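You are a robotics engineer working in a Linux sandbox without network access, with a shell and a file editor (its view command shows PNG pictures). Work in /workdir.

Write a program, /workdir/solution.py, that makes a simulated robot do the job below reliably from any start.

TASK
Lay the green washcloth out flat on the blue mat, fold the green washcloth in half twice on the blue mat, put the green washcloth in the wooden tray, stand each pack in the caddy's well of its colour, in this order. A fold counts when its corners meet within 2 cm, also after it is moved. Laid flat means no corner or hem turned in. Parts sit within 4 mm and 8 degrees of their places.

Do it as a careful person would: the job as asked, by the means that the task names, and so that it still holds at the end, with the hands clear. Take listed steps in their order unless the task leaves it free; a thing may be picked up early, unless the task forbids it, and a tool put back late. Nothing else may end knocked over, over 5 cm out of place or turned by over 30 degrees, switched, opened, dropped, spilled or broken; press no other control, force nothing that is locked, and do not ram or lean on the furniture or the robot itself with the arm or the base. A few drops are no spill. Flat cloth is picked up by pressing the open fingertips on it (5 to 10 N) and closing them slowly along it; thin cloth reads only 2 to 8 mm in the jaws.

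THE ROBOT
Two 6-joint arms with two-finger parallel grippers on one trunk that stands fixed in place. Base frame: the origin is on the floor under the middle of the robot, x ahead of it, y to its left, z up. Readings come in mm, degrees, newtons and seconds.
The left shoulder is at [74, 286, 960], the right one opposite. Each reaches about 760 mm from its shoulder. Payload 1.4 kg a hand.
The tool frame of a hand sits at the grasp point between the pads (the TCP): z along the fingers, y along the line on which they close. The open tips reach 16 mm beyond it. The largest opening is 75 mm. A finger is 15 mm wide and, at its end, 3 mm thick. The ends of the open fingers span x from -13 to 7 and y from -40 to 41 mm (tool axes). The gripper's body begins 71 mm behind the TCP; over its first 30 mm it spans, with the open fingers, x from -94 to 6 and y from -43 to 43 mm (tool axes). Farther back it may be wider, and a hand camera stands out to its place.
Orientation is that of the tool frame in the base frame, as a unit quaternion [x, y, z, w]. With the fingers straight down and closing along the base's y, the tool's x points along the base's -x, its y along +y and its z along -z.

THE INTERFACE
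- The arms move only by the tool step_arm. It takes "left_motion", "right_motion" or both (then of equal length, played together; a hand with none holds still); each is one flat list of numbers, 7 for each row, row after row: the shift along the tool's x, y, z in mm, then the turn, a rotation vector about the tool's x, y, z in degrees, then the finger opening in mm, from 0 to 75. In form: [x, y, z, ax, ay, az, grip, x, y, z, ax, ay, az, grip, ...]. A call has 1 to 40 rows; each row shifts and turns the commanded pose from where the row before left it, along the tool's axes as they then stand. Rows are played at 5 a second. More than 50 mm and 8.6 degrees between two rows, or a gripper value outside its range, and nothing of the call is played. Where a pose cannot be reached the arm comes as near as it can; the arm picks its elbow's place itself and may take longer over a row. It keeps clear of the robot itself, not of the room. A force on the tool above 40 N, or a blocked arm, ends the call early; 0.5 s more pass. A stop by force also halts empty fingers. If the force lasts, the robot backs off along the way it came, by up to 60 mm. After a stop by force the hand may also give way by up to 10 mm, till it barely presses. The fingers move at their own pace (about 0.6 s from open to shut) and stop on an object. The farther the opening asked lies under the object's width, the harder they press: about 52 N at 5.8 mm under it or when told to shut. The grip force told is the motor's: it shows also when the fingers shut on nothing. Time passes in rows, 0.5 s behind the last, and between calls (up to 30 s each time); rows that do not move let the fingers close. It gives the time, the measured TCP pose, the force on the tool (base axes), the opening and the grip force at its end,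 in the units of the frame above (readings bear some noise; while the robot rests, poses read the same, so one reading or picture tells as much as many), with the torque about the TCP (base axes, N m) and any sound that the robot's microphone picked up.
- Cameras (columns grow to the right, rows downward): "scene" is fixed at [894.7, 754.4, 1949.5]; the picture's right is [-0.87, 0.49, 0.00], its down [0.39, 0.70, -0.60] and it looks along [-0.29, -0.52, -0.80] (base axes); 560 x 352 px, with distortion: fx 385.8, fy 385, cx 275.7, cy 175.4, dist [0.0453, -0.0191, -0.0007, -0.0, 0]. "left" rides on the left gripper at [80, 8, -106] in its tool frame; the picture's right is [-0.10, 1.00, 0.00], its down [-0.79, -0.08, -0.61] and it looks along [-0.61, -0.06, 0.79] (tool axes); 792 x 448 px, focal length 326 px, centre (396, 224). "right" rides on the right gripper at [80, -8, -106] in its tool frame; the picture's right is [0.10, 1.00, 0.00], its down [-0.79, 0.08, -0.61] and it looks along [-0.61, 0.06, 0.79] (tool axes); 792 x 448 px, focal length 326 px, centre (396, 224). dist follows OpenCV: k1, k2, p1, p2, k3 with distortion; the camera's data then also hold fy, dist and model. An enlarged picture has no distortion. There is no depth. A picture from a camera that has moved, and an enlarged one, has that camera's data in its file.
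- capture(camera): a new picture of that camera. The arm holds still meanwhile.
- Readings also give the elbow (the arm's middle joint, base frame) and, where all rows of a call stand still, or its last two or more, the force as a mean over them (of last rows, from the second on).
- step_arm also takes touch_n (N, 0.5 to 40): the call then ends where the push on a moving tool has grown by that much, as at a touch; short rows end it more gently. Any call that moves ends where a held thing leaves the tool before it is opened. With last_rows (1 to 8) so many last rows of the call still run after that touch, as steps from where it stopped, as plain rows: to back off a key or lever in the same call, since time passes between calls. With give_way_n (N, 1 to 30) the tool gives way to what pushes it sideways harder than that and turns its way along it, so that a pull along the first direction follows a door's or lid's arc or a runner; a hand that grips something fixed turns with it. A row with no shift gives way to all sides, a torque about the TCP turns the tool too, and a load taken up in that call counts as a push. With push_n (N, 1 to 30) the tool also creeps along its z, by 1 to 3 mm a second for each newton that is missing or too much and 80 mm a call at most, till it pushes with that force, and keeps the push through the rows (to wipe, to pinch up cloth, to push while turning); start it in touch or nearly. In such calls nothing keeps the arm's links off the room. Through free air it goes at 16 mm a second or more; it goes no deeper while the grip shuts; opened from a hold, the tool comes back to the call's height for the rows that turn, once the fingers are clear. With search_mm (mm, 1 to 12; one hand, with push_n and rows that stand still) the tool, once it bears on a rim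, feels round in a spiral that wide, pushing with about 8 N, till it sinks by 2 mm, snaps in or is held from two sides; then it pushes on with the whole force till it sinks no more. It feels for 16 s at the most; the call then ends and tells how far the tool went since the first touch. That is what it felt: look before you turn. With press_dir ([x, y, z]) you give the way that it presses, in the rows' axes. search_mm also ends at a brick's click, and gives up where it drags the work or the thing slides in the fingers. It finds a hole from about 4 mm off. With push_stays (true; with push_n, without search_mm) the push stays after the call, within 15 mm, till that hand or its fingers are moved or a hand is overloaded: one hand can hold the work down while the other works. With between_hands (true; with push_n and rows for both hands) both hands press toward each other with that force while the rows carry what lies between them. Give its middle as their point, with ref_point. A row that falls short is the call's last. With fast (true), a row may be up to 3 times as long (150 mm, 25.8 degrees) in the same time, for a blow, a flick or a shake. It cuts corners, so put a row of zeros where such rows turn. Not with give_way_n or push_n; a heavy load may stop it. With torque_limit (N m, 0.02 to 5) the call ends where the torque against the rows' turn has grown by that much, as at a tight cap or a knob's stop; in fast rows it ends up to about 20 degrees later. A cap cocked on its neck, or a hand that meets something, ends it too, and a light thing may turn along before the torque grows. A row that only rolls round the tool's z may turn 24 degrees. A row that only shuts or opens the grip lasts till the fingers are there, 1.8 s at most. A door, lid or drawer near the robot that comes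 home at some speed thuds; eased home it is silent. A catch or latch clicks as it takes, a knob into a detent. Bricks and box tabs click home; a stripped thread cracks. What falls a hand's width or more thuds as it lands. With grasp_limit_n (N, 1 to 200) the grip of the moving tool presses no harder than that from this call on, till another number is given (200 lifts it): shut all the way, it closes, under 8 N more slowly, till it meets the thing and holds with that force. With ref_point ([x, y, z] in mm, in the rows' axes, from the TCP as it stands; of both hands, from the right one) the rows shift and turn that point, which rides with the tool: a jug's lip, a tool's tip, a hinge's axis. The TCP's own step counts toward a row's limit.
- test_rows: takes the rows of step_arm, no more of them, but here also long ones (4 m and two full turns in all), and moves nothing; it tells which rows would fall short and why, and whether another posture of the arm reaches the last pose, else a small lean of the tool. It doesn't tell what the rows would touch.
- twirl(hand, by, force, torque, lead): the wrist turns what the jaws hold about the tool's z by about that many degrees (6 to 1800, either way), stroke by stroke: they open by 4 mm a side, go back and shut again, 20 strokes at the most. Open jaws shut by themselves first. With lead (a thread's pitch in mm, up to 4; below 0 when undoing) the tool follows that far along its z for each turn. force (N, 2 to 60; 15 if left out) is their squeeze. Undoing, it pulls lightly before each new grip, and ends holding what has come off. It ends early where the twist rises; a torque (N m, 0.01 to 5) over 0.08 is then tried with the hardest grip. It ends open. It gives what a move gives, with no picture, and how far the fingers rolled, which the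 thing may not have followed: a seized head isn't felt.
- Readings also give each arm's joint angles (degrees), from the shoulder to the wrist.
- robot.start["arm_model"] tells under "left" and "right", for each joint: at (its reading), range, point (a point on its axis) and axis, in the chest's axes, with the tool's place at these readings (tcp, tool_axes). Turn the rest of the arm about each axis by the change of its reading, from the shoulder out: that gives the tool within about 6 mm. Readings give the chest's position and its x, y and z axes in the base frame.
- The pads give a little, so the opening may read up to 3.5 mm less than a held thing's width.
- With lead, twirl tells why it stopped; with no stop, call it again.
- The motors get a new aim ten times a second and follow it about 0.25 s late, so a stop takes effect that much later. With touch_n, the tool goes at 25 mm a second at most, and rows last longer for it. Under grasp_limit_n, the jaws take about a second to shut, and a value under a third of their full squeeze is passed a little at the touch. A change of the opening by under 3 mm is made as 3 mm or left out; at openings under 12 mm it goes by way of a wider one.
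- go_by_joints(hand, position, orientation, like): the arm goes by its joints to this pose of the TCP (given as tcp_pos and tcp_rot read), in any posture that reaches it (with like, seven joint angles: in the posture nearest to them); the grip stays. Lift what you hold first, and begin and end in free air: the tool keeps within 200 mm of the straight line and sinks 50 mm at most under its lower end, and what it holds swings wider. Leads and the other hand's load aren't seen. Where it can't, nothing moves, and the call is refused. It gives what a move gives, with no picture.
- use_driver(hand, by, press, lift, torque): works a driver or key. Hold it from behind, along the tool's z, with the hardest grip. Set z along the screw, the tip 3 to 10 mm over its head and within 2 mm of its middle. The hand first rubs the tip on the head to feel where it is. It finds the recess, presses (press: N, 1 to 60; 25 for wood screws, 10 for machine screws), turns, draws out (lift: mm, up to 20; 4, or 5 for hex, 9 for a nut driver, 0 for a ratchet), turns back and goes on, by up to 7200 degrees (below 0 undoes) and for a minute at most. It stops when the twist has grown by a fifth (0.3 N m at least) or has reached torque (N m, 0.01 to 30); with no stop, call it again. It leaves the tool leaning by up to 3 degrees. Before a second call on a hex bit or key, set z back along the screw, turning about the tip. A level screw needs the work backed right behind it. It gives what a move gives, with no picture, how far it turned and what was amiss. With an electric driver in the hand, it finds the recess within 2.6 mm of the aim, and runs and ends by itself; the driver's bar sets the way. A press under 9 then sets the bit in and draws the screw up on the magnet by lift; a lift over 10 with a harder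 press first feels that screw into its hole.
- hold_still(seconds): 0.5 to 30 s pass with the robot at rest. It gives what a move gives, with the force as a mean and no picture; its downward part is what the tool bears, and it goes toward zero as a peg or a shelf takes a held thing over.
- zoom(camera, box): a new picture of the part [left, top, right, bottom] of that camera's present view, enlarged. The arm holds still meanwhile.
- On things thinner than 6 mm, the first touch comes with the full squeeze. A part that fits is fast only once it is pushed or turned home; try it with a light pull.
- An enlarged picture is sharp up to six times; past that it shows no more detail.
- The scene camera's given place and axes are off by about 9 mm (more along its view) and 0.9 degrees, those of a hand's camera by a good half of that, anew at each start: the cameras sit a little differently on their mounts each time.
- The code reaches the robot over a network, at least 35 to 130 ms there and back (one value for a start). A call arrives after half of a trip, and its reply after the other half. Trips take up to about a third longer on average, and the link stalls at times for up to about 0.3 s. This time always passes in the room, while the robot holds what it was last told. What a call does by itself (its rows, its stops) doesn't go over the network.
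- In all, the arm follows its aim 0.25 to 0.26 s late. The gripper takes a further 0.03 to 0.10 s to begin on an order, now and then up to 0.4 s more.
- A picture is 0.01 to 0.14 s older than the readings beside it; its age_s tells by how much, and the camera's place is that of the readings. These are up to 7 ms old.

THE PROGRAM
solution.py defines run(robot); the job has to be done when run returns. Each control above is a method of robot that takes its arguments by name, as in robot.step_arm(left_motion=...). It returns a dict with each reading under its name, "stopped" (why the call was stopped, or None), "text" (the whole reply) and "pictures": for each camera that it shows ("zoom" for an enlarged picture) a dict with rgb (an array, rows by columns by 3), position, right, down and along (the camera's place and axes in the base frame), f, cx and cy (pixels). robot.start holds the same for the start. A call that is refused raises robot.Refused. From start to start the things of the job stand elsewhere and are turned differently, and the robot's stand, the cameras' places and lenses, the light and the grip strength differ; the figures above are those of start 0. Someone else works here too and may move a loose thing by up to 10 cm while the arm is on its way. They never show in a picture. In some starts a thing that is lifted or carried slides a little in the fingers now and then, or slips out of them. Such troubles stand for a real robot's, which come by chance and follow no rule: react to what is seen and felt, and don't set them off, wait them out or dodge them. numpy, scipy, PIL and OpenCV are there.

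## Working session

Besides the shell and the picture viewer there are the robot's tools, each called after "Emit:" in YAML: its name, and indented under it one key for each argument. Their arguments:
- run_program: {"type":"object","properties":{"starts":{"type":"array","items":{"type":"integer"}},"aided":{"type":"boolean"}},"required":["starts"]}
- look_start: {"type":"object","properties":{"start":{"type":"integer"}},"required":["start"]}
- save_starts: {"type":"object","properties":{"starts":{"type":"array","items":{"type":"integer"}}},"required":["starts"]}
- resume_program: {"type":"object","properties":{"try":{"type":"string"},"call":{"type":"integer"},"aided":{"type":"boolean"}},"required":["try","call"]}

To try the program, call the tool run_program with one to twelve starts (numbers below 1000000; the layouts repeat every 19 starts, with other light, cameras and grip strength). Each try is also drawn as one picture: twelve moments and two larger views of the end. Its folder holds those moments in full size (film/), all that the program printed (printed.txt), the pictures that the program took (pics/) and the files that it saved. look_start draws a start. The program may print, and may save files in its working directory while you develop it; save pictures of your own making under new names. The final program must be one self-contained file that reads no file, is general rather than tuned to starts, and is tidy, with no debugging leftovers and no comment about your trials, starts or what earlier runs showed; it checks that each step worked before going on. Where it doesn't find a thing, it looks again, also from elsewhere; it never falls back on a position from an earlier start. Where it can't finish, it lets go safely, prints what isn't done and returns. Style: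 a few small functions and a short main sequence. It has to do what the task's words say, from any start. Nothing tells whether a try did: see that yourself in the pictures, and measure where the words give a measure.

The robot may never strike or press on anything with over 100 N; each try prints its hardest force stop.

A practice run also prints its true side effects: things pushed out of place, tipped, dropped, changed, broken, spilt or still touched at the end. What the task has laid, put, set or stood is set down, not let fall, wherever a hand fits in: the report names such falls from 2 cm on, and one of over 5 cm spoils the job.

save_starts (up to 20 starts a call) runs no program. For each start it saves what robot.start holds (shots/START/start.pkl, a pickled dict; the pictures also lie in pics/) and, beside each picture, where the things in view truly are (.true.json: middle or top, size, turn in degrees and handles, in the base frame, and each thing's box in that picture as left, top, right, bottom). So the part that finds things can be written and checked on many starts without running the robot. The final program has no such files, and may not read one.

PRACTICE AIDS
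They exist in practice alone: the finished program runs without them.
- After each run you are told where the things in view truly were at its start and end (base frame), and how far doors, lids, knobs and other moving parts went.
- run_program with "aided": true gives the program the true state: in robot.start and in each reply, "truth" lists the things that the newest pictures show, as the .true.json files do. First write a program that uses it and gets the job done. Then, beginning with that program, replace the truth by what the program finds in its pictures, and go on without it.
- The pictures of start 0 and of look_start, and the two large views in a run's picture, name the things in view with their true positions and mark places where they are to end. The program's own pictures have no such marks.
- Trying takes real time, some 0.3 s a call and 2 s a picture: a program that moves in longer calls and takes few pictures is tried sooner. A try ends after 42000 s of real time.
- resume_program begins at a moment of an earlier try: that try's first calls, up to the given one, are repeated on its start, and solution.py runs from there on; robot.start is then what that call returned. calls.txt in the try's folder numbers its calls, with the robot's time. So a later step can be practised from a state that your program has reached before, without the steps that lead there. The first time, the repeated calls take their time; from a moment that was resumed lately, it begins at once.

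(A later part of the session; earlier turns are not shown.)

```bash
cd /workdir; cat src/c_room.py src/c_sight.py; cat dev/harness.py; cat dev/e25.py; cat dev/lib.py; cat dev/sum.sh
```

```text
# ---------------------------------------------------------------- keeping clear

class Block:
    """An upright box with rounded edges that stands on the table; a cylinder has no size, only a radius."""

    def __init__(self, centre, top, size=(0, 0), yaw=0.0, radius=0.0):
        self.centre, self.top, self.radius = np.array(centre[:2], float), top, radius
        self.size, self.yaw = np.array(size, float), yaw

    def distance(self, points):
        out = np.abs((points[..., :2] - self.centre) @ turn('z', self.yaw)[:2, :2]) - self.size / 2
        side = norm(np.maximum(out, 0)) + np.minimum(out.max(-1), 0) - self.radius
        above = points[..., 2] - self.top
        return np.where((side > 0) & (above > 0), np.hypot(side, above), np.maximum(side, above))


TRUNK = [Block((-338, 0), 855, (1000, 1200)), Block((60, 300), 1010, radius=48), Block((60, -300), 1010, radius=48)]


def box_points(xs, ys, zs, step=14):
    axes = [np.linspace(a, b, int(np.ceil(abs(b - a) / step)) + 1) for a, b in (xs, ys, zs)]
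    return np.array(list(itertools.product(*axes)))


def hand_shape(width, shapes={}):
    """Points of the fingers and of the rest of the hand, in the tool frame."""
    half = int(np.ceil(width / 2))
    if half not in shapes:
        finger = np.concatenate([box_points((back, 7), (half, half + thick), (z, z), 9) for z, back, thick in
                                 ((16, -7, 3), (5, -12, 4), (-8, -17, 7), (-22, -23, 11), (-36, -32, 15), (-50, -42, 19))])
        wide = max(45, half + 24)
        body = np.concatenate([box_points((-94, 7), (-wide, wide), (-62, -62)), box_points((-94, 7), (-wide, wide), (-90, -90), 25),
                               box_points((-78, -10), (-34, 34), (-200, -115), 34), box_points((-10, 76), (0, 0), (-122, -122)),
                               box_points((72, 102), (-22, 22), (-130, -98), 16)])
        shapes[half] = np.concatenate([finger, finger * [1, -1, 1]]), body
    return shapes[half]


def hand_points(pose, width):
    return [pose[0] + part @ pose[1].T for part in hand_shape(width)]


def clearance(pose, width, blocks):
    """The least distance from a hand to the blocks, and from all but its fingers to the table; none near the trunk."""
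    fingers, body = hand_points(pose, width)
    points = np.concatenate([fingers, body])
    needed = np.where((points - pose[0]) @ pose[1][:, 0] > 10, 6, 26)      # the camera may come closer
    if any((block.distance(points) < needed).any() for block in TRUNK):
        return -100.0
    return min([body[:, 2].min() - TABLE] + [block.distance(points).min() for block in blocks])


def hands_apart(a, b, width):
    first, second = (np.concatenate(hand_points(pose, width))[::2] for pose in (a, b))
    return np.sqrt(((first[:, None] - second) ** 2).sum(-1).min())


def tip_pose(point, z, R):
    """The pose that has the fingertips over a point, their lowest corner at the height z."""
    return at(point, z + 6.5 * abs(R[2, 0])) - R @ TIP, R


def leaning(arm, point, heights, yaw, least=0, most=80):
    """The most upright hand of this heading that reaches the point at all the heights; None if none does."""
    away = 1 if abs(wrap(yaw - arm.bearing(point))) <= 90 else -1
    for tilt in range(least, most + 1, 3):
        R = facing(yaw, away * tilt)
        if all(arm.reaches(tip_pose(point, z, R)) for z in heights):
            return R
    return None


def tilt_of(R):
    return np.degrees(np.arccos(np.clip(-R[2, 2], -1, 1)))


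def yaw_of(R):
    return heading(R[:, 1]) - 90


def hand_poses(arm, point, heights, yaw, blocks, width, slack=60, period=360):
    """Hand orientations that work at a point, as (cost, R): the nearer the heading and the more upright, the cheaper."""
    found = []
    for flip, off in itertools.product(range(0, 360, period), range(-slack, slack + 1, 15)):
        R = leaning(arm, point, heights, yaw + flip + off)
        if R is not None and all(clearance(tip_pose(point, z, R), width, blocks) > 9 for z in heights):
            roll = abs(wrap(yaw_of(R) - arm.bearing(point)))
            found.append((abs(off) + 0.6 * tilt_of(R) + 0.3 * max(0, roll - 60), R))
    return sorted(found, key=lambda item: item[0])


# ---------------------------------------------------------------- looking at the table

def covered_by(view, parts, margin):
    """The pixels within the hulls of sets of points."""
    mask = np.zeros(view.rgb.shape[:2], np.uint8)
    for part in parts:
        cv2.fillConvexPoly(mask, cv2.convexHull(np.clip(view.pixels(part), -9000, 9000).astype(np.int32)), 1)
    return morph(mask, cv2.MORPH_DILATE, 2 * margin + 1)


def hidden_by_hand(view):
    """The pixels that the camera's own hand may cover."""
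    if not hasattr(view, 'arm'):
        return np.zeros(view.rgb.shape[:2], bool)
    place, axes = view.arm.camera_mount(view.arm.errors)
    fingers, body = hand_shape(view.width)
    parts = (*np.split(fingers, 2), body[body[:, 2] > -95])
    return covered_by(view, [view.place + (part - place) @ axes @ view.axes.T for part in parts], 6)


def votes(views, is_thing, grid):
    """For each point, how many pictures show the thing there and how many show the point at all."""
    shown = [seen_on(view, ~hidden_by_hand(view), grid) for view in views]
    return sum(s & seen_on(view, is_thing(view), grid) for s, view in zip(shown, views)) + 0, sum(shown) + 0


def find_wall(rig, views):
    """The pale blue wall on the robot's right stands where the table's warm colour ends."""
    grid = level_grid(rig.mat[:2] + [-120, -800], rig.mat[:2] + [300, -200], 4.0, TABLE)
    warmth = []
    for view in views:
        red, blue = (sample(view.rgb[..., k], view.pixels(grid)) + 1 for k in (0, 2))
        warmth.append(np.ma.array(np.log(red / blue), mask=~seen_on(view, ~hidden_by_hand(view), grid)))
    profile = np.ma.median(np.ma.concatenate(warmth), 0)
    cool, warm = np.percentile(profile.compressed(), [15, 85])
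    gain = np.cumsum((profile - 0.65 * cool - 0.35 * warm).filled(0))
    rig.wall = Block([0, grid[0, gain.argmin(), 1] - 1000], 3000, (4000, 2000))


def viewpoint(rig, arm, point, yaw, distance):
    """A steep view of a point from a heading, with the point clear of the fingers; None if out of reach."""
    for tilt, nearer in itertools.product((0, 5, -5, 10, -10, 15, -15, 20, -20, 25, 30, 35), (1, 0.88)):
        R = facing(yaw, tilt)
        pose = point - facing(yaw, tilt + 22)[:, 2] * distance * nearer - R @ arm.mount[0], R
        if (arm.reaches(pose, 5) and pose[0][0] > 190 and pose[0][2] > 900 and arm.side * pose[0][1] > -60
                and clearance(pose, 0, [rig.wall]) > 40):
            return pose
    return None


def viewpoints(rig, arm, point, count, distance):
    """Views of a point from headings that lie far apart, the nearest to the hand first."""
    found = [viewpoint(rig, arm, point, arm.bearing(point) + off, distance) for off in range(-75, 76, 15)]
    found = [pose for pose in found if pose]
    found = [pose for pose in found if tilt_of(pose[1]) < min(tilt_of(R) for _, R in found) + 16]
    picks = np.linspace(0, len(found) - 1, count) if count > 1 else [(len(found) - 1) / 2]
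    found = [found[k] for k in np.unique(np.round(picks).astype(int))] if found else []
    turns = [norm(arm.readings_for(pose) - arm.joints) for pose in found]
    return found[::-1] if turns and turns[-1] < turns[0] else found


def survey(rig, arm, point, count=2, distance=470.0):
    views, arm.grip = [], 0.0
    for pose in viewpoints(rig, arm, point, count, distance):
        rig.swing({arm: pose})
        views.append(rig.look(arm))
    return views


def close_look(rig, arm, points):
    """An enlarged picture that holds the points, or the plain one where they fill it."""
    view = View({'rgb': np.zeros((*PICTURE[::-1], 3), np.uint8), **arm.lens}, arm.camera_pose(arm.pose))
    pixels = view.pixels(points)
    low, high = pixels.min(0), pixels.max(0)
    size = PICTURE * np.clip(((high - low) / PICTURE).max(), 1 / 6, 1)
    corner = np.clip((low + high - size) / 2, 0, PICTURE - size)
    return rig.look(arm, None if size[0] > 0.7 * PICTURE[0] else [*corner, *(corner + size)])


def climb(score, start, steps, rounds=4):
    """The parameters near the start that score best, by ever finer grids; score takes rows of parameters."""
    pattern = np.array(list(itertools.product((0, -1, 1, -2, 2)[:5 if len(start) < 4 else 3], repeat=len(start))))
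    best, steps = np.array(start, float), np.array(steps, float)
    for _ in range(rounds):
        scores = score(best + pattern * steps)
        best, steps = best + pattern[scores.argmax()] * steps, steps * (0.5 if len(start) < 4 else 0.7)
    return best, scores.max()


# ---------------------------------------------------------------- dev harness
import pickle, time, traceback
np.set_printoptions(suppress=True, linewidth=220, precision=1)
_LOG = open('log.txt', 'w')
def log(*a):
    print(*a, file=_LOG, flush=True)
class Spy:
    def __init__(s, robot, n=0):
        s.r, s.n, s.start, s.Refused, s.truth, s.t0, s.clock, s.pics = robot, n, robot.start, robot.Refused, {}, time.time(), 0, []
        s.note(robot.start)
    def note(s, rep):
        for t in rep.get('truth') or []: s.truth[t['name']] = t
        s.clock = rep.get('clock', s.clock)
    def __getattr__(s, name):
        f = getattr(s.r, name)
        def g(**k):
            s.n += 1; t = time.time(); rep = f(**k); s.note(rep)
            o = {a: b for a, b in k.items() if 'motion' not in a}
            hs = [a[:-7] for a in k if 'motion' in a]
            extra = [l for l in rep['text'].split('\n') if not l.startswith(('left_', 'right_', 'chest', 'clock', 'left joints allow', 'right joints allow', 'taken')) and 'times; it has' not in l]
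            log(f'  #{s.n} t={s.clock} rt={time.time()-t:.1f} {name}', len(k[hs[0]+'_motion'])//7 if hs else '', o or '',
                *([f"{h[0]}:{rep[h+'_tcp_pos']} F{rep[h+'_force']} w{rep[h+'_gripper_width']}" for h in hs] if name == 'step_arm' else []), *extra)
            return rep
        return g
def _plain(o):
    return {k: v.__dict__ if isinstance(v, (Block, Shape)) else v for k, v in o.__dict__.items() if k not in ('robot', 'left', 'right', 'arms', 'reply', 'play', 'look')}
def save(rig, tag, **more):
    pickle.dump(dict(rig=_plain(rig), arms=[a.__dict__ for a in rig.arms], n=rig.robot.n, truth=rig.robot.truth, more=more), open(f'ck_{tag}.pkl', 'wb'))
    log('CHECKPOINT', tag, rig.robot.n)
def load(robot, path, fresh=None):
    d = pickle.load(open(path, 'rb')); rig = Rig.__new__(Rig); rig.__dict__.update(d['rig'])
    rig.robot = Spy(robot, d['n']); rig.robot.truth = d['truth']
    rig.left, rig.right = rig.arms = Arm('left'), Arm('right')
    for a, s in zip(rig.arms, d['arms']): a.__dict__.update(s); a.errors = np.r_[a.errors, 0, 0][:17]; a.lag, a.droop = JOINT_LAG, np.zeros(6); a.lens = getattr(a, 'lens', None) or dict(f=326, cx=396, cy=224)
    if getattr(rig, 'wall', None) is None: rig.wall = Block([0, rig.mat[1] - 1540], 3000, (4000, 2000))
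    elif isinstance(rig.wall, dict): w = rig.wall; rig.wall = Block([0, 0], 0); rig.wall.__dict__.update(w)
    if isinstance(getattr(rig, 'tray', None), dict): w = rig.tray; rig.tray = Shape.__new__(Shape); rig.tray.__dict__.update(w)
    if fresh:
        rig.robot.n = fresh
        for a in rig.arms: a.read(robot.start); a.forget_command(); a.stopped = True; a.grip = 0.0 if a.width < 15 else min(75.0, a.width)
    return rig, d['more']
def dump_view(v):
    return dict(rgb=v.rgb, focal=v.focal, centre=v.centre, place=v.place, axes=v.axes, arm=getattr(getattr(v, 'arm', None), 'name', None),
                joints=getattr(v, 'joints', None), way=getattr(v, 'way', None), width=getattr(v, 'width', None))
def scene_zoom(rig, point, radius, name=None):
    s = pickle.load(open(rig.start_file, 'rb'))['pictures']['scene'] if hasattr(rig, 'start_file') else rig.scene
    v = View(s); c = v.pixels(np.array(point, float)); r = radius * s['f'] / norm(np.array(point) - v.place)
    box = [int(max(0, c[0]-1.6*r)), int(max(0, c[1]-r)), int(min(560, c[0]+1.6*r)), int(min(352, c[1]+r))]
    p = rig.robot.zoom(camera='scene', box=box)['pictures']['zoom']
    if name: cv2.imwrite(f'z_{name}.png', p['rgb'][..., ::-1])
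    return p
def start(robot):
    rig = Rig(Spy(robot)); rig.scene = robot.start['pictures']['scene']
    return rig
def tilt_for(a, p, zs, yaw, least=0):
    for t in range(least, 90, 2):
        if all(a.reaches(tip_pose(p, z, facing(yaw, t))) for z in zs): return facing(yaw, t)
def cloth_truth(rig, tag=''):
    rig.robot.capture(camera='scene'); t = rig.robot.truth['green washcloth']
    log('CLOTH', tag, t['own_corners'], t['lies_open'], t['top_z']); return np.array(t['own_corners'])
def _brief(x):
    if isinstance(x, (Arm, Pack)): return x.name
    if isinstance(x, Shape): return 'S(%s %s yaw %.1f a %.2f u %d)' % (_brief(x.centre), _brief(x.size), x.yaw, x.area / CLOTH ** 2, len(x.unseen))
    if isinstance(x, np.ndarray): return str(x.round(2 if x.size and np.abs(x).max() <= 1.5 else 1).tolist()) if x.size <= 8 else ('R(%.0f,%.0f)' % (yaw_of(x), tilt_of(x)) if x.shape == (3, 3) else f'<{x.shape}>')
    if isinstance(x, (tuple, list)): return '(' + ' '.join(map(_brief, x[:8])) + ')'
    if isinstance(x, dict): return '{' + ' '.join(_brief(k) + ':' + _brief(v) for k, v in x.items()) + '}'
    if isinstance(x, (float, np.floating)): return '%.2f' % x
    return str(x) if isinstance(x, (int, str, bool, np.bool_, np.integer, type(None))) else '.'
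def trace(*names):
    def wrapped(name, f):
        def g(*a, **k):
            r = f(*a, **k); log(name, _brief([x for x in a if _brief(x).strip('(). ')]), '->', _brief(r)); return r
        return g
    for name in names: globals()[name] = wrapped(name, globals()[name])
def top_view(view, shape, centre=None, half=200, marks=(), scale=1.0, z=744):
    c = shape.centre if centre is None else centre
    g = level_grid(c - half, c + half, 1 / scale, z)[::-1, ::-1]; px = view.pixels(g).astype(np.float32)
    im = cv2.remap(view.rgb[..., ::-1].copy(), px[..., 0], px[..., 1], cv2.INTER_LINEAR)
    P = lambda p: tuple(int(round(v)) for v in ((c + half - p[:2]) * scale)[::-1])
    if shape is not None:
        for p in shape.outline[::2]: cv2.circle(im, P(p), 0, (0, 0, 255), -1)
        for k, inw, b in shape.corners():
            p = shape.outline[k]; cv2.line(im, P(p), P(p + 22 * inw), (255, 255, 255), 1); cv2.putText(im, '%d' % b, P(p - 12 * inw), 0, .45, (0, 255, 255), 1)
    for m in marks: cv2.circle(im, P(np.array(m)), 3, (255, 0, 255), 1)
    return im

def gaps(rig, tag):
    """true corners, near to far"""
    if not rig.robot.truth: return
    rig.robot.capture(camera='scene'); t = rig.robot.truth['green washcloth']; C = np.array(t['own_corners'], float); C[:, :2] += rig.off
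    log('TRUE', tag, C.round().astype(int).tolist(), 'mid', np.round(np.array(t['centre']) + at(rig.off, 0)), 'open', t['lies_open'], 'top', t['top_z'], 'spread %.0f' % max(norm(a[:2] - b[:2]) for a in C for b in C)); return C
def watch_cloth():
    """draw each outline that see_cloth gives"""
    global see_cloth
    inner, count = see_cloth, [0]
    def seen(rig, *a, **k):
        views, lk = [], rig.look
        def look(*b): views.append(lk(*b)); return views[-1]
        rig.look = look
        try: sh = inner(rig, *a, **k)
        finally: del rig.look
        t = rig.robot.truth.get('green washcloth'); C = np.array(t['own_corners'])[:, :2] + rig.off if t else ()
        count[0] += 1; cv2.imwrite('t_%02d.png' % count[0], top_view(views[0], sh, marks=C, z=sh.levels[-1], half=190 if sh.size.max() > 170 else 95, scale=1 if sh.size.max() > 170 else 2))
        log('SEE', count[0], _brief(sh), 'views', len(views), 'lack %.1f fill %.3f' % (max(norm(sh.outline - c).min() for c in sh.box), sh.area / sh.size.prod()), *([np.round(C).astype(int).tolist(), [c[2] for c in t['own_corners']], t['lies_open'], 'spread %.0f' % max(norm(a - b) for a in C for b in C)] if t else []))
        return sh
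    see_cloth = seen
def layers(rig, tag, yaw=None):
    """true corners from the bottom up, about their middle, in the axes of yaw"""
    C = gaps(rig, tag)
    if C is None: return
    P = (C[:, :2] - C[:, :2].mean(0)) @ turn('z', yaw or 0)[:2, :2]
    log('   ', tag, ' '.join('%s(%.0f,%.0f|%d)' % (n, *p, z) for n, p, z in zip('DCBA', P, C[:, 2]))); return C
def job():
    import json, fcntl
    with open('/workdir/dev/queue.json', 'r+') as f:
        fcntl.flock(f, fcntl.LOCK_EX); q = json.load(f); f.seek(0); f.truncate(); json.dump(q[1:], f)
    log('JOB', q[0]); return q[0]
def limit(rig, seconds):
    inner, t0 = rig.play, time.time()
    def play(*a, **k):
        if time.time() - t0 > seconds: raise RuntimeError('time limit')
        return inner(*a, **k)
    rig.play = play
def resume(robot, *paths):
    """the checkpoint whose joints match the start"""
    import glob, re
    def miss(path):
        d = pickle.load(open(path, 'rb'))
        return sum(norm(a['joints'] - np.delete(np.array(robot.start[a['name'] + '_joint angles'], float), 2)) for a in d['arms'])
    path = min((f for p in paths for f in glob.glob('/workdir/runs/' + p)), key=miss); log('RESUME', path, miss(path))
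    rig, more = load(robot, path)
    rig.scene = pickle.load(open('/workdir/shots/%s/start.pkl' % re.search(r'start(\d+)', path)[1], 'rb'))['pictures']['scene']
    return rig, more
watch_cloth(); trace('lay_by_hem','drag','pinch','realign','free_corner','fold_once','fold_again','into_tray','set_down')
def staged(name):
    f=globals()[name]; n=[0]
    def g(rig,*a,**k):
        n[0]+=1; save(rig,'%s%d'%(name,n[0]),args=[x.__dict__ for x in a]); r=f(rig,*a,**k); layers(rig,name,getattr(a[0],'yaw',0) if a else 0); return r
    globals()[name]=g
for n in ('lay_flat','fold_once','fold_again','into_tray'): staged(n)
def run(robot):
    rig=start(robot); limit(rig,1500)
    try:
        views=calibrate(rig); find_wall(rig,views); T=rig.robot.truth
        rig.off=rig.mat[:2]-np.array(T['blue mat']['top'][:2]); see_tray(rig,views); log('MAT',rig.mat,'TRAY',_brief(rig.tray),T['wooden tray']['centre'][:2]+rig.off,T['wooden tray']['yaw'])
        put_cloth_away(rig); stand_down(rig); print('done')
    except Exception as e:
        log(traceback.format_exc()); print('EXC',e)
import json,glob,pickle,os,sys
exec(''.join(open(f).read() for f in sorted(glob.glob('/workdir/src/[a-y]_*.py'))))
sys.path.insert(0,'/workdir/dev')
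from mont import mont
np.set_printoptions(suppress=True,linewidth=220,precision=1)
def pic(path):
    d=json.load(open(path[:-4]+'.json')); d['rgb']=cv2.imread(path)[...,::-1].copy(); return d
def undump(d,arms=None):
    v=View(dict(rgb=d['rgb'],f=d['focal'][0],cx=d['centre'][0]+.5,cy=d['centre'][1]+.5),(d['place'],d['axes']))
    v.joints,v.way,v.width=d['joints'],d['way'],d['width']; v.arm=arms[d['arm']] if arms else Arm(d['arm'] or 'left'); return v
def arms_of(ck):
    d=pickle.load(open(ck,'rb')); A={}
    for s in d['arms']: a=Arm(s['name']); a.errors=np.r_[s['errors'],0,0][:17]; a.lens=s.get('lens'); A[a.name]=a
    return A,d
def run_view(path,arm,width=0):
    """a View with the calibrated pose, from a picture saved by a run"""
    d=pic(path); v=View(d); R=v.axes@arm.mount[1].T; U,_,W=np.linalg.svd(R); R=U@W
    q=arm.inverse((v.place-R@arm.mount[0],R)); v.place,v.axes=arm.camera_pose(arm.true_pose(q,0,arm.errors)); v.arm,v.joints,v.way,v.width=arm,q,np.zeros(6),width
    return v
exec(open('/workdir/dev/draw.py').read())
#!/bin/bash
# short story of runs: dev/sum.sh runs/037*
for r in "$@"; do echo "== $r $(grep '^  #' $r/log.txt | tail -1 | awk '{print $1,$2}')"; grep -v "^  #\|^TRUE\|^CHECK\|^realign.*\]$\|^free_corner.*\]$\|^pinch.*True\|^MAT\|^    lay_flat\|^fold_.*True\|^into_tray.*True\|^Traceback\|^  File\|^    [^fi]\|^    if\|^$" $r/log.txt | sed -e 's/ views / v/; s/\[\[.*\]\] //; s/(S([^)]*))//' | cut -c1-${W:-130}; grep -h "stopped in\|short" $r/log.txt | grep -v "step_arm 13 .*held thing" | sed -e "s/ l:.*w[0-9][0-9.]* / /; s/ r:.*w[0-9][0-9.]* / /" | cut -c1-150; done
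```

```bash
cd /workdir; cat src/b_calib.py; sed -n 1,400p src/h_packs.py
```

```text
# ---------------------------------------------------------------- calibration on the mat

TIP_CORNER = np.array([6.5, 1.2, 14.0])     # the fingertip's corner that the camera sees; y is from the pad


def is_mat(view):
    return view.coloured(105, 8, 112, 45)


def is_wood(view):
    red, _, blue = cv2.split(cv2.GaussianBlur(view.rgb, (0, 0), 1.0).astype(float))
    return (red > 0.86 * blue) & (red > 55) & (view.hsv[..., 1] < 80)


def level_grid(low, high, step, z):
    xs, ys = np.arange(low[0], high[0], step), np.arange(low[1], high[1], step)
    return np.stack([*np.meshgrid(xs, ys, indexing='ij'), np.full((len(xs), len(ys)), z)], -1)


def seen_on(view, mask, points):
    pixels = view.pixels(points)
    return (sample(mask, pixels) > 0.5) & view.inside(pixels)


def rough_mat(views):
    """Where a rectangle of the mat's size covers most blue and least wood; None if too little blue shows."""
    grid = level_grid((0, -700), (1100, 700), 8.0, MAT_TOP)
    blue = sum(seen_on(v, is_mat(v), grid).astype(np.float32) for v in views)
    wood = sum(seen_on(v, is_wood(v), grid).astype(np.float32) for v in views)
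    score = cv2.blur(blue - wood, tuple(int(n) for n in MAT_SIZE[::-1] / 8), borderType=cv2.BORDER_CONSTANT)
    best = np.unravel_index(score.argmax(), score.shape)
    return np.array([*grid[best][:2], 0.0]) if score[best] > 0.3 else None


def mat_corners(mat):
    return np.c_[rectangle(mat, MAT_SIZE, mat[2]), np.full(4, MAT_TOP)]


def edge_gaps(rays, camera, corners):
    """The angle (as a tangent) by which each ray misses each side of a polygon."""
    normals = np.cross(corners - camera[0], np.roll(corners, -1, 0) - camera[0]) @ camera[1]
    return rays @ (normals / norm(normals[:, :2])[:, None]).T


def mat_edges(view, mat):
    """The mat's sides in a picture, each as (side, the rays through its two visible ends)."""
    smooth = cv2.GaussianBlur(view.rgb.astype(np.float32), (0, 0), 0.8)
    wood, found = is_wood(view), [np.zeros((0, 2))]
    for outline in outlines(morph(morph(is_mat(view), cv2.MORPH_CLOSE, 9), cv2.MORPH_OPEN, 5), 1500):
        points, normals = sharpen_outline(outline, smooth[..., 2] - smooth[..., 0])
        found.append(points[view.inside(points, 5) & (sample(wood, points + 4 * normals) > 0.5)][::3])
    rays, corners = view.rays(np.concatenate(found)), mat_corners(mat)
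    if len(rays) < 40:
        return []

    def gaps(x):
        return edge_gaps(rays, (view.place + x[:3], rotmat(x[3:]) @ view.axes), corners) * view.focal[0]

    x = np.zeros(6)
    for scale in (20, 5, 1.5, 0.5):
        x = least_squares(lambda x: np.r_[np.abs(gaps(x)).min(1), x / [30, 30, 30, 6, 6, 6] * scale], x,
                          loss='cauchy', f_scale=scale).x
    near = np.abs(gaps(x)) < 1.2
    if near.any(1).mean() < 0.7:
        return []
    edges = []
    for side in np.nonzero(near.sum(0) >= 15)[0]:
        points = rays[near[:, side]]
        along = np.linalg.svd(points - points.mean(0), full_matrices=False)[2][0]
        ends = np.percentile((points - points.mean(0)) @ along, [8, 92])
        edges.append((side, points.mean(0) + np.outer(ends, along)))
    return edges


def finger_corners(view):
    """The rays to both open fingertips, seen against the mat; None where the mat is not behind them."""
    smooth = cv2.GaussianBlur(view.rgb.astype(np.float32), (0, 0), 1.5)
    blueness, tips = smooth[..., 2] - smooth[..., 0], []
    for part in np.array_split(np.arange(blueness.shape[1]), 2):
        dark = morph(blueness[:, part] < 0.55 * np.median(blueness[:len(smooth) // 2, part]), cv2.MORPH_OPEN, 3)
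        fingers = [c for c in outlines(dark, 3000) if c[:, 1].max() >= len(dark) - 2]
        if not fingers or fingers[0][:, 1].min() < 10:
            return None
        top = fingers[0][fingers[0][:, 1] <= fingers[0][:, 1].min() + 3]
        tips.append([top[:, 0].mean() + part[0], top[:, 1].min() - 0.5])
    rays = view.rays(tips)
    return rays if 0.46 < rays[1, 0] - rays[0, 0] < 0.62 and abs(abs(rays[1, 1] - rays[0, 1]) - 0.04) < 0.02 else None


def parked(arm):
    return np.array([300.0, 380.0 * arm.side, 1000.0]), facing(0, 15)


def pose_to_see(arm, point, yaw, height, tilt=0.0, ahead=30.0):
    """A pose at a height, near the asked tilt, whose camera sees the point so far ahead of the fingers' line."""
    for lean in np.arange(tilt, 46, 5.0):
        R = facing(yaw, lean)
        lens = R @ arm.mount[0]
        back = (height + lens[2] - point[2]) * np.tan(np.radians(min(lean + ahead, 55)))
        p = at(point[:2] - toward(yaw) * back - lens[:2], height)
        p[0] += max(0, 215 - p[0] - lens[0], 250 - p[0])
        if arm.reaches((p, R), 5):
            return p, R
    return None


def fit_errors(rig):
    """Fit the mat's place and both arms' errors to all the edges and fingertips that were seen."""
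    def misses(x):
        corners, out = mat_corners(x[:3]), [((x[3:].reshape(2, -1) - USUAL_ERRORS) / ERROR_SPREAD).ravel()]
        errors = dict(zip((arm.name for arm in rig.arms), x[3:].reshape(2, -1)))
        for arm in rig.arms:
            e = errors[arm.name]
            for joints, way, edges in arm.sightings:
                camera = arm.camera_pose(arm.true_pose(joints, way, e), e)
                out += [edge_gaps(ends, camera, corners)[:, side] / 0.0018 for side, ends in edges]
            place, axes = arm.camera_mount(e)
            for width, rays in arm.fingers:
                tips = (np.array([TIP_CORNER * [1, s, 1] + [0, s * width / 2, 0] for s in (-1, 1)]) - place) @ axes
                out.append((tips / tips[:, 2:] - rays)[:, :2].ravel() / 0.0015)
        return np.concatenate(out)

    fit = least_squares(misses, np.r_[rig.mat, rig.left.errors, rig.right.errors], loss='soft_l1')
    rig.mat, (rig.left.errors, rig.right.errors) = fit.x[:3], fit.x[3:].reshape(2, -1)
    for arm in rig.arms:
        arm.aim = arm.true_pose(arm.sent, arm.way, arm.errors)
    return np.sqrt(np.mean(fit.fun ** 2))


def sight_mat(rig, arm):
    view = rig.look(arm)
    edges = mat_edges(view, rig.mat)
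    if len(edges) >= 2:
        arm.sightings.append((view.joints, view.way, edges))
    return view


def find_mat(rig):
    views = [View(picture) for picture in rig.robot.start['pictures'].values()]
    rig.swing({arm: parked(arm) for arm in rig.arms})
    for yaw in (45, 20, 70):
        rig.mat = rough_mat(views)
        if rig.mat is not None:
            return
        rig.swing({arm: (parked(arm)[0], facing(-yaw * arm.side, 15)) for arm in rig.arms})
        views += [rig.look(arm) for arm in rig.arms]
    raise GiveUp('the blue mat was not found')


def calibrate(rig):
    """Show the mat to each hand's camera from several postures, and learn where the hands truly are."""
    find_mat(rig)
    views = []
    for arm in rig.arms:
        middle = at(rig.mat, MAT_TOP)
        rig.set_grip([arm], 0)
        for swing, height, tilt in ((-50, 960, 5), (-25, 900, -15), (0, 1000, 20), (30, 900, 15), (70, 950, 0), (20, 890, -10)):
            pose = pose_to_see(arm, middle, arm.bearing(middle) + swing * arm.side, height, tilt)
            if pose and rig.swing({arm: pose}):
                views.append(sight_mat(rig, arm))
        arm.grip = 75.0
        for height, yaw in ((830, -20), (800, 0), (800, -40)):
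            poses = [pose_to_see(arm, middle + [-x, y * arm.side, 0], yaw * arm.side, height, -10, 33)
                     for x, y in ((40, 0), (60, 50), (80, 90))]
            if not any(poses) or not rig.swing({arm: next(filter(None, poses))}):
                continue
            sight_mat(rig, arm)
            rays = finger_corners(rig.look(arm, (270, 140, 530, 287)))
            if rays is not None:
                arm.fingers.append((arm.width, rays))
                break
        rig.move({arm: [shifted(arm.aim, UP * max(0, 920 - arm.aim[0][2]))]}, 36)
        rig.swing({arm: parked(arm)})
        if len(arm.sightings) < 3:
            raise GiveUp('the mat\'s edges were not seen')
        fit_errors(rig)
    for view in views:
        view.place, view.axes = view.arm.camera_pose(view.arm.true_pose(view.joints, view.way, view.arm.errors))
    return views


# ---------------------------------------------------------------- standing the packs in their wells

PACK_GRIP = 36.0        # newtons
PACKS_TOP = WELL_FLOOR + 110


def update_wells(packs, seen):
    """The wells keep their pattern: move it as a whole to where most of them were seen, and add the new ones."""
    pairs = [(pack.well, well) for pack, well in zip(packs, seen) if pack.well is not None and well is not None]
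    if len(pairs) >= 3:
        old, new = (np.array(side) @ [1, 1j] for side in zip(*pairs))
        turns = [((new[j] - new[i]) / (old[j] - old[i]), i) for i, j in itertools.permutations(range(len(old)), 2)]
        agree = max((np.abs((old - old[i]) * spin / abs(spin) + new[i] - new) < 5 for spin, i in turns), key=np.sum)
        old, new = old[agree], new[agree]
        spin = np.exp(1j * np.angle(np.vdot(old - old.mean(), new - new.mean())))
        for pack in packs:
            if pack.well is not None and agree.sum() >= 3:
                moved = (pack.well @ [1, 1j] - old.mean()) * spin + new.mean()
                pack.well = np.array([moved.real, moved.imag])
    for pack, well in zip(packs, seen):
        pack.well = well if pack.well is None else pack.well


def take_stock(rig, packs):
    """Look over the table's right side, from more places while a pack or a well is missing."""
    views = []
    for count, offset in enumerate(((-130, -340), (60, -350), (-170, -230), (-60, -60), (-180, -450), (200, -380), (150, -80))):
        views += survey(rig, rig.right, at(rig.mat[:2] + offset, CADDY_TOP), 2, 440)
        if count == 0 or not views:
            continue
        find_wall(rig, views)
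        low, high = np.array([rig.mat[0] - 240, rig.wall.centre[1] + 1000]), rig.mat[:2] + [420, 170]
        update_wells(packs, [find_well(views, pack, low, high)[0] for pack in packs])
        for pack in packs:
            foot, axis, match = find_pack(views, pack, low, high)
            if match > 0.22 and axis[2] < 1:
                middle = foot + axis * pack.height / 2
                close = survey(rig, rig.right, middle, 3, 370)
                if len(close) > 1:
                    foot, axis, match = find_pack(close, pack, middle[:2] - 110, middle[:2] + 110)
            pack.foot, pack.axis = (foot, axis) if match > 0.22 else (None, None)
        if all(pack.foot is not None and pack.well is not None for pack in packs):
            return


def obstacles(rig, packs, but, caddy_top=CADDY_TOP):
    wells = np.array([pack.well for pack in packs if pack.well is not None])
    along = np.linalg.svd(wells - wells.mean(0))[2][0]
    caddy = Block(wells.mean(0), caddy_top, (204, 152), heading(along))
    return [rig.wall, caddy] + [block for pack in packs if pack is not but for block in pack.blocks()]


def pose_cost(arm, pose, width, blocks):
    """How awkward and how tight it is to come down to a pose; infinite where the hand does not fit."""
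    if not arm.reaches(pose, 4) or not arm.reaches(shifted(pose, UP * 35), 2):
        return np.inf
    room = clearance(pose, width, blocks)
    roll = abs(wrap(yaw_of(pose[1]) - arm.bearing(pose[0])))
    stretched = not arm.reaches(shifted(pose, at(toward(arm.bearing(pose[0])) * 20, 45)), 2)
    return np.inf if room < 2 else max(0, 17 - room) ** 2 / 2 + roll / 8 + 30 * stretched


def best_heading(arm, point, tilt, width, blocks):
    poses = [(point, facing(arm.bearing(point) + off, tilt)) for off in range(-105, 106, 15)]
    return min(((pose_cost(arm, pose, width, blocks), pose) for pose in poses), key=lambda item: item[0])


def plan_into_well(rig, packs, pack):
    """The cheapest way to take a standing pack to its well, as (cost, opening, grasp, release)."""
    arm, plans = rig.right, []
    around, at_well = obstacles(rig, packs, pack), obstacles(rig, packs, pack, CADDY_TOP - 14)
    for tilt, height in itertools.product(range(0, 57, 7), {max(48, pack.shoulder - 8), max(48, pack.shoulder + 4)}):
        extra = tilt / 4 + (height > pack.shoulder) * 6
        if plans and min(plan[0] for plan in plans) < extra:
            continue
        second, release = best_heading(arm, at(pack.well, WELL_FLOOR + height), tilt, 2 * pack.radius + 9, at_well)
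        for spare, dearer in ((18, 0), (10, 12)) if second < np.inf else ():
            first, grasp = best_heading(arm, pack.foot + UP * height, tilt, 2 * pack.radius + spare, around)
            plans.append((first + second + extra + dearer, 2 * pack.radius + spare, grasp, release))
    return min(plans, key=lambda plan: plan[0], default=(np.inf,))


def plan_off_its_side(rig, packs, pack):
    """The cheapest way to stand a fallen pack on the mat, or else to lay it there where it can be taken better."""
    arm, blocks, plans = rig.right, obstacles(rig, packs, pack), []
    spots = [np.array([x, y]) for x in np.arange(rig.mat[0] - 140, 500, 40) for y in rig.mat[1] + np.array([-70, 0, 70])]
    spot = max(spots, key=lambda p: min(130, *(b.distance(at(p, TABLE)) for b in blocks)) - abs(norm(p - arm.base[:2]) - 410))
    width, rise = 2 * pack.radius + 16, np.degrees(np.arcsin(pack.axis[2]))
    for part, flip, tilt in itertools.product((0.6, 0.8, 0.35), (1, -1), range(-48, 49, 8)):
        point = pack.foot + pack.axis * part * pack.height + UP * max(0, 21 - pack.radius)
        grasp = point, facing(heading(flip * pack.axis), tilt)
        first = pose_cost(arm, grasp, width, blocks) + 100 * abs(part - 0.6)
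        if first < np.inf:
            height = (point - pack.foot) @ pack.axis
            cost, release = best_heading(arm, at(spot, MAT_TOP + height), tilt + (90 - rise) * flip, width, blocks)
            plans.append((first + cost + 2 * max(0, abs(tilt + (90 - rise) * flip) - 40), width, grasp, release))
            for side in (-90, 90):
                release = at(spot, MAT_TOP + max(21, pack.radius)), facing(arm.bearing(spot) + side, tilt - rise * flip)
                plans.append((first + pose_cost(arm, release, width, blocks) + 300 + abs(tilt), width, grasp, release))
    return min(plans, key=lambda plan: plan[0], default=(np.inf,))


def next_move(rig, packs):
    """The pack to move next and its plan: far and right wells come first, and packs that are hemmed in last."""
    waiting = [pack for pack in packs if pack.foot is not None and pack.well is not None and not pack.seated]
    options = []
    for rank, pack in enumerate(sorted(waiting, key=lambda pack: pack.well @ [-3, 1])):
        plan = (plan_into_well if pack.stands else plan_off_its_side)(rig, packs, pack)
        options.append((plan[0] + 25 * rank, pack, plan))
        if options[-1][0] < 25 * (rank + 1):
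            break
    cost, pack, plan = min(options, key=lambda option: option[0], default=(np.inf, None, None))
    return (pack, *plan[1:]) if cost < np.inf else None


def lifted(arm, pose, z):
    return arm.leaned(shifted(pose, UP * max(0, z - pose[0][2])))


def grasp_pack(rig, pack, width, grasp):
    """Take a pack after another look at it; gives its foot and axis in the tool's frame, or None."""
    arm, middle = rig.right, pack.foot + pack.axis * pack.height / 2
    arm.grip = width
    above = lifted(arm, grasp, PACKS_TOP + 50)
    back = pose_to_see(arm, middle, yaw_of(grasp[1]), PACKS_TOP + 55, np.clip(tilt_of(grasp[1]) - 20, 0, 20), 20)
    rig.swing({arm: back if back and clearance(back, width, [rig.wall]) > 15 else above})
    for first in (True, False):
        views = [rig.look(arm)]
        foot, axis, match = fit_standing(views, pack, pack.foot) if pack.stands else fit_lying(views, pack, pack.foot, pack.axis)
        if first and (match < 0.25 or norm(foot - pack.foot) > 13):
            return None
        if match > 0.3 and norm(foot - pack.foot) < (13 if first else 7):
            grasp, pack.foot, pack.axis = shifted(grasp, foot - pack.foot), foot, axis
        if first:
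            if not (rig.swing({arm: lifted(arm, grasp, PACKS_TOP + 40)}, rest=0)
                    and rig.move({arm: [lifted(arm, grasp, grasp[0][2] + 35), grasp]}, 10, rest=2)):
                rig.move({arm: [lifted(arm, arm.aim, PACKS_TOP + 50)]}, 15)
                return None
        elif norm(arm.pose[0] - grasp[0]) > 2.5:
            rig.move({arm: [grasp]}, rest=2)
            rig.settle([arm], 1.5, 2)
    rig.set_grip([arm], 0, rows=4, grasp_limit_n=PACK_GRIP)
    p, R = arm.pose
    return ((pack.foot - p) @ R * [1, 0, 1], unit(pack.axis @ R * [1, 0, 1])) if carries(arm, pack) else None


def carries(arm, pack):
    return 2 * pack.cap - 4 < arm.width < 2 * pack.radius + 3


def upright_at(foot, hold, R):
    """The pose near the orientation R in which the held pack stands upright with its foot at a point."""
    R = rotmat(np.degrees(np.cross(R @ hold[1], UP))) @ R
    return foot - R @ hold[0], R


def wells_shift(view, packs, pack):
    """By how much the rings around a pack's well lie off where they were thought to be."""
    known = [other for other in packs if other.well is not None]

    def score(x):
        parts = [np.array(ring_match([view], other, other.well + x)) * np.exp(-(norm(other.well - pack.well) / 60) ** 2)
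                 for other in known]
        total, count = sum(parts)
        return total / (count + 6)

    tries = level_grid((-21, -21), (22, 22), 3.0, 0)[..., :2].reshape(-1, 2)
    shift, match = climb(score, tries[(score(tries) - norm(tries) / 600).argmax()], (1.2, 1.2))
    return shift if match > 0.1 else None


def watch_caddy(rig, packs):
    """Bring the left hand's camera to where it sees the wells from the mat's side."""
    arm, wells = rig.left, np.array([pack.well for pack in packs if pack.well is not None])
    middle, options = at(wells.mean(0), CADDY_TOP + 30), []
    for yaw, distance, tilt in itertools.product(range(-90, -44, 8), range(400, 700, 40), range(5, 50, 8)):
        R = facing(yaw, tilt)
        pose = middle - facing(yaw, tilt + 22)[:, 2] * distance - R @ arm.mount[0], R
        if pose[0][1] > wells[:, 1].max() + 230 and pose[0][2] > 860 and arm.reaches(pose, 5):
            options.append((yaw + distance / 12 + abs(tilt - 25) / 2, pose))
    arm.grip = 0.0
    if options and arm.pose[0][1] > wells[:, 1].max() + 480:
        rig.swing({arm: min(options, key=lambda option: option[0])[1]})


def sight_held(rig, packs, pack, hold):
    """Look at the held pack and at the rings with both cameras; gives how the pack sits in the fingers."""
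    p, R = rig.right.pose
    foot, axis = p + R @ hold[0], R @ hold[1]
    around = box_points((-45, 45), (-45, 45), (-8, foot[2] + pack.height + 12 - CADDY_TOP), 200) + at(pack.well, CADDY_TOP)
    views = [rig.look(rig.right), close_look(rig, rig.left, around)]
    shift = wells_shift(views[0], packs, pack)
    for other in packs:
        if shift is not None and other.well is not None:
            other.well = other.well + shift
    shift = wells_shift(views[1], packs, pack)
    if shift is None:
        return hold
    views[1].place = views[1].place - at(shift, 0)
    fingers = np.split(hand_points((p, R), rig.right.width)[0], 2)
    views[1].free &= ~covered_by(views[1], fingers, int(3 * views[1].focal[0] / norm(p - views[1].place)))
    foot, seen_axis, match = fit_free(views, pack, foot, axis)
    return ((foot - p) @ R, seen_axis @ R if norm(seen_axis - axis) > 0.08 else hold[1]) if match > 0.2 else hold


def into_well(rig, packs, pack, hold, R):
    """Bring the held pack's foot over its ring by sight and lower it; tells whether it went in."""
    arm = rig.right

    def lower(z, step, off=(0, 0)):
        rig.move({arm: [upright_at(at(pack.well + off, z), hold, R)]}, step, rest=2)
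        return arm.pose[0] + arm.pose[1] @ hold[0]

    lower(CADDY_TOP + 24, 12)
    rig.settle([arm], 2.0, 2)
    hold = sight_held(rig, packs, pack, hold)
    for off in ((0, 0), (0, 0), (1.5, 0), (-1.5, 0), (0, 1.5), (0, -1.5), (3, 0), (-3, 0)):
        for _ in range(3):
            lower(CADDY_TOP + 6, 6, off)
            rig.settle([arm], 1.0, 2)
            if not carries(arm, pack):
                return False
            hold = sight_held(rig, packs, pack, hold)
            if norm((arm.pose[0] + arm.pose[1] @ hold[0] - at(pack.well + off, CADDY_TOP + 6)) * [1, 1, 0.3]) < 1.6:
                break
        if lower(CADDY_TOP - 6, 3, off)[2] < CADDY_TOP - 3.2 and lower(CADDY_TOP - 14, 3, off)[2] < CADDY_TOP - 9:
            lower(WELL_FLOOR, 4, off)
            pack.foot, pack.axis = at(pack.well, WELL_FLOOR), UP
            return True
        lower(CADDY_TOP + 12, 6)
    return False


def carry_pack(rig, pack, hold, goal):
    """Lift the held pack over the others and bring it above a pose; tells whether it is still held."""
    arm, high = rig.right, PACKS_TOP + 18 + norm(hold[0])
    rig.move({arm: [lifted(arm, shifted(arm.aim, UP), high)]}, 18)
    if carries(arm, pack):
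        rig.swing({arm: lifted(arm, goal, high)}, 30, rest=0)
    return carries(arm, pack)


def move_pack(rig, packs, pack, width, grasp, release):
    """Carry out one plan; tells whether the pack now stands in its well."""
    arm, stood, done = rig.right, pack.stands, False
    hold = grasp_pack(rig, pack, width, grasp)
    if hold is not None:
        if carry_pack(rig, pack, hold, release) and stood:
            watch_caddy(rig, packs)
            done = into_well(rig, packs, pack, hold, release[1])
            release = shifted(grasp, UP * (TABLE - pack.foot[2] if not done else 0))
        if not done and carries(arm, pack) and carry_pack(rig, pack, hold, release):
            rig.move({arm: [lifted(arm, release, release[0][2] + 15), shifted(release, -UP)]}, 10, rest=2)
        width = 2 * pack.radius + 9
    if hold is not None or arm.grip == 0:
        rig.set_grip([arm], width, rows=3, grasp_limit_n=200)
        rig.move({arm: [lifted(arm, arm.aim, arm.aim[0][2] + 25), lifted(arm, shifted(arm.aim, UP * 26), PACKS_TOP + 50)]}, 15)
    return done


def stand_packs(rig):
    packs = all_packs()
    for _ in range(16):
        rig.swing({rig.left: parked(rig.left)})
        take_stock(rig, packs)
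        if all(pack.well is not None and pack.seated for pack in packs):
            return
        move, watching = next_move(rig, packs), False
        while move:
            clear_of_left = move[0].stands and move[0].foot[1] < rig.mat[1] - 130
            if watching and not clear_of_left:
                rig.swing({rig.left: parked(rig.left)})
            watching = move_pack(rig, packs, *move)
            move = next_move(rig, packs) if watching else None
    raise GiveUp('not in their wells: ' + ', '.join(p.name for p in packs if p.well is None or not p.seated))
```

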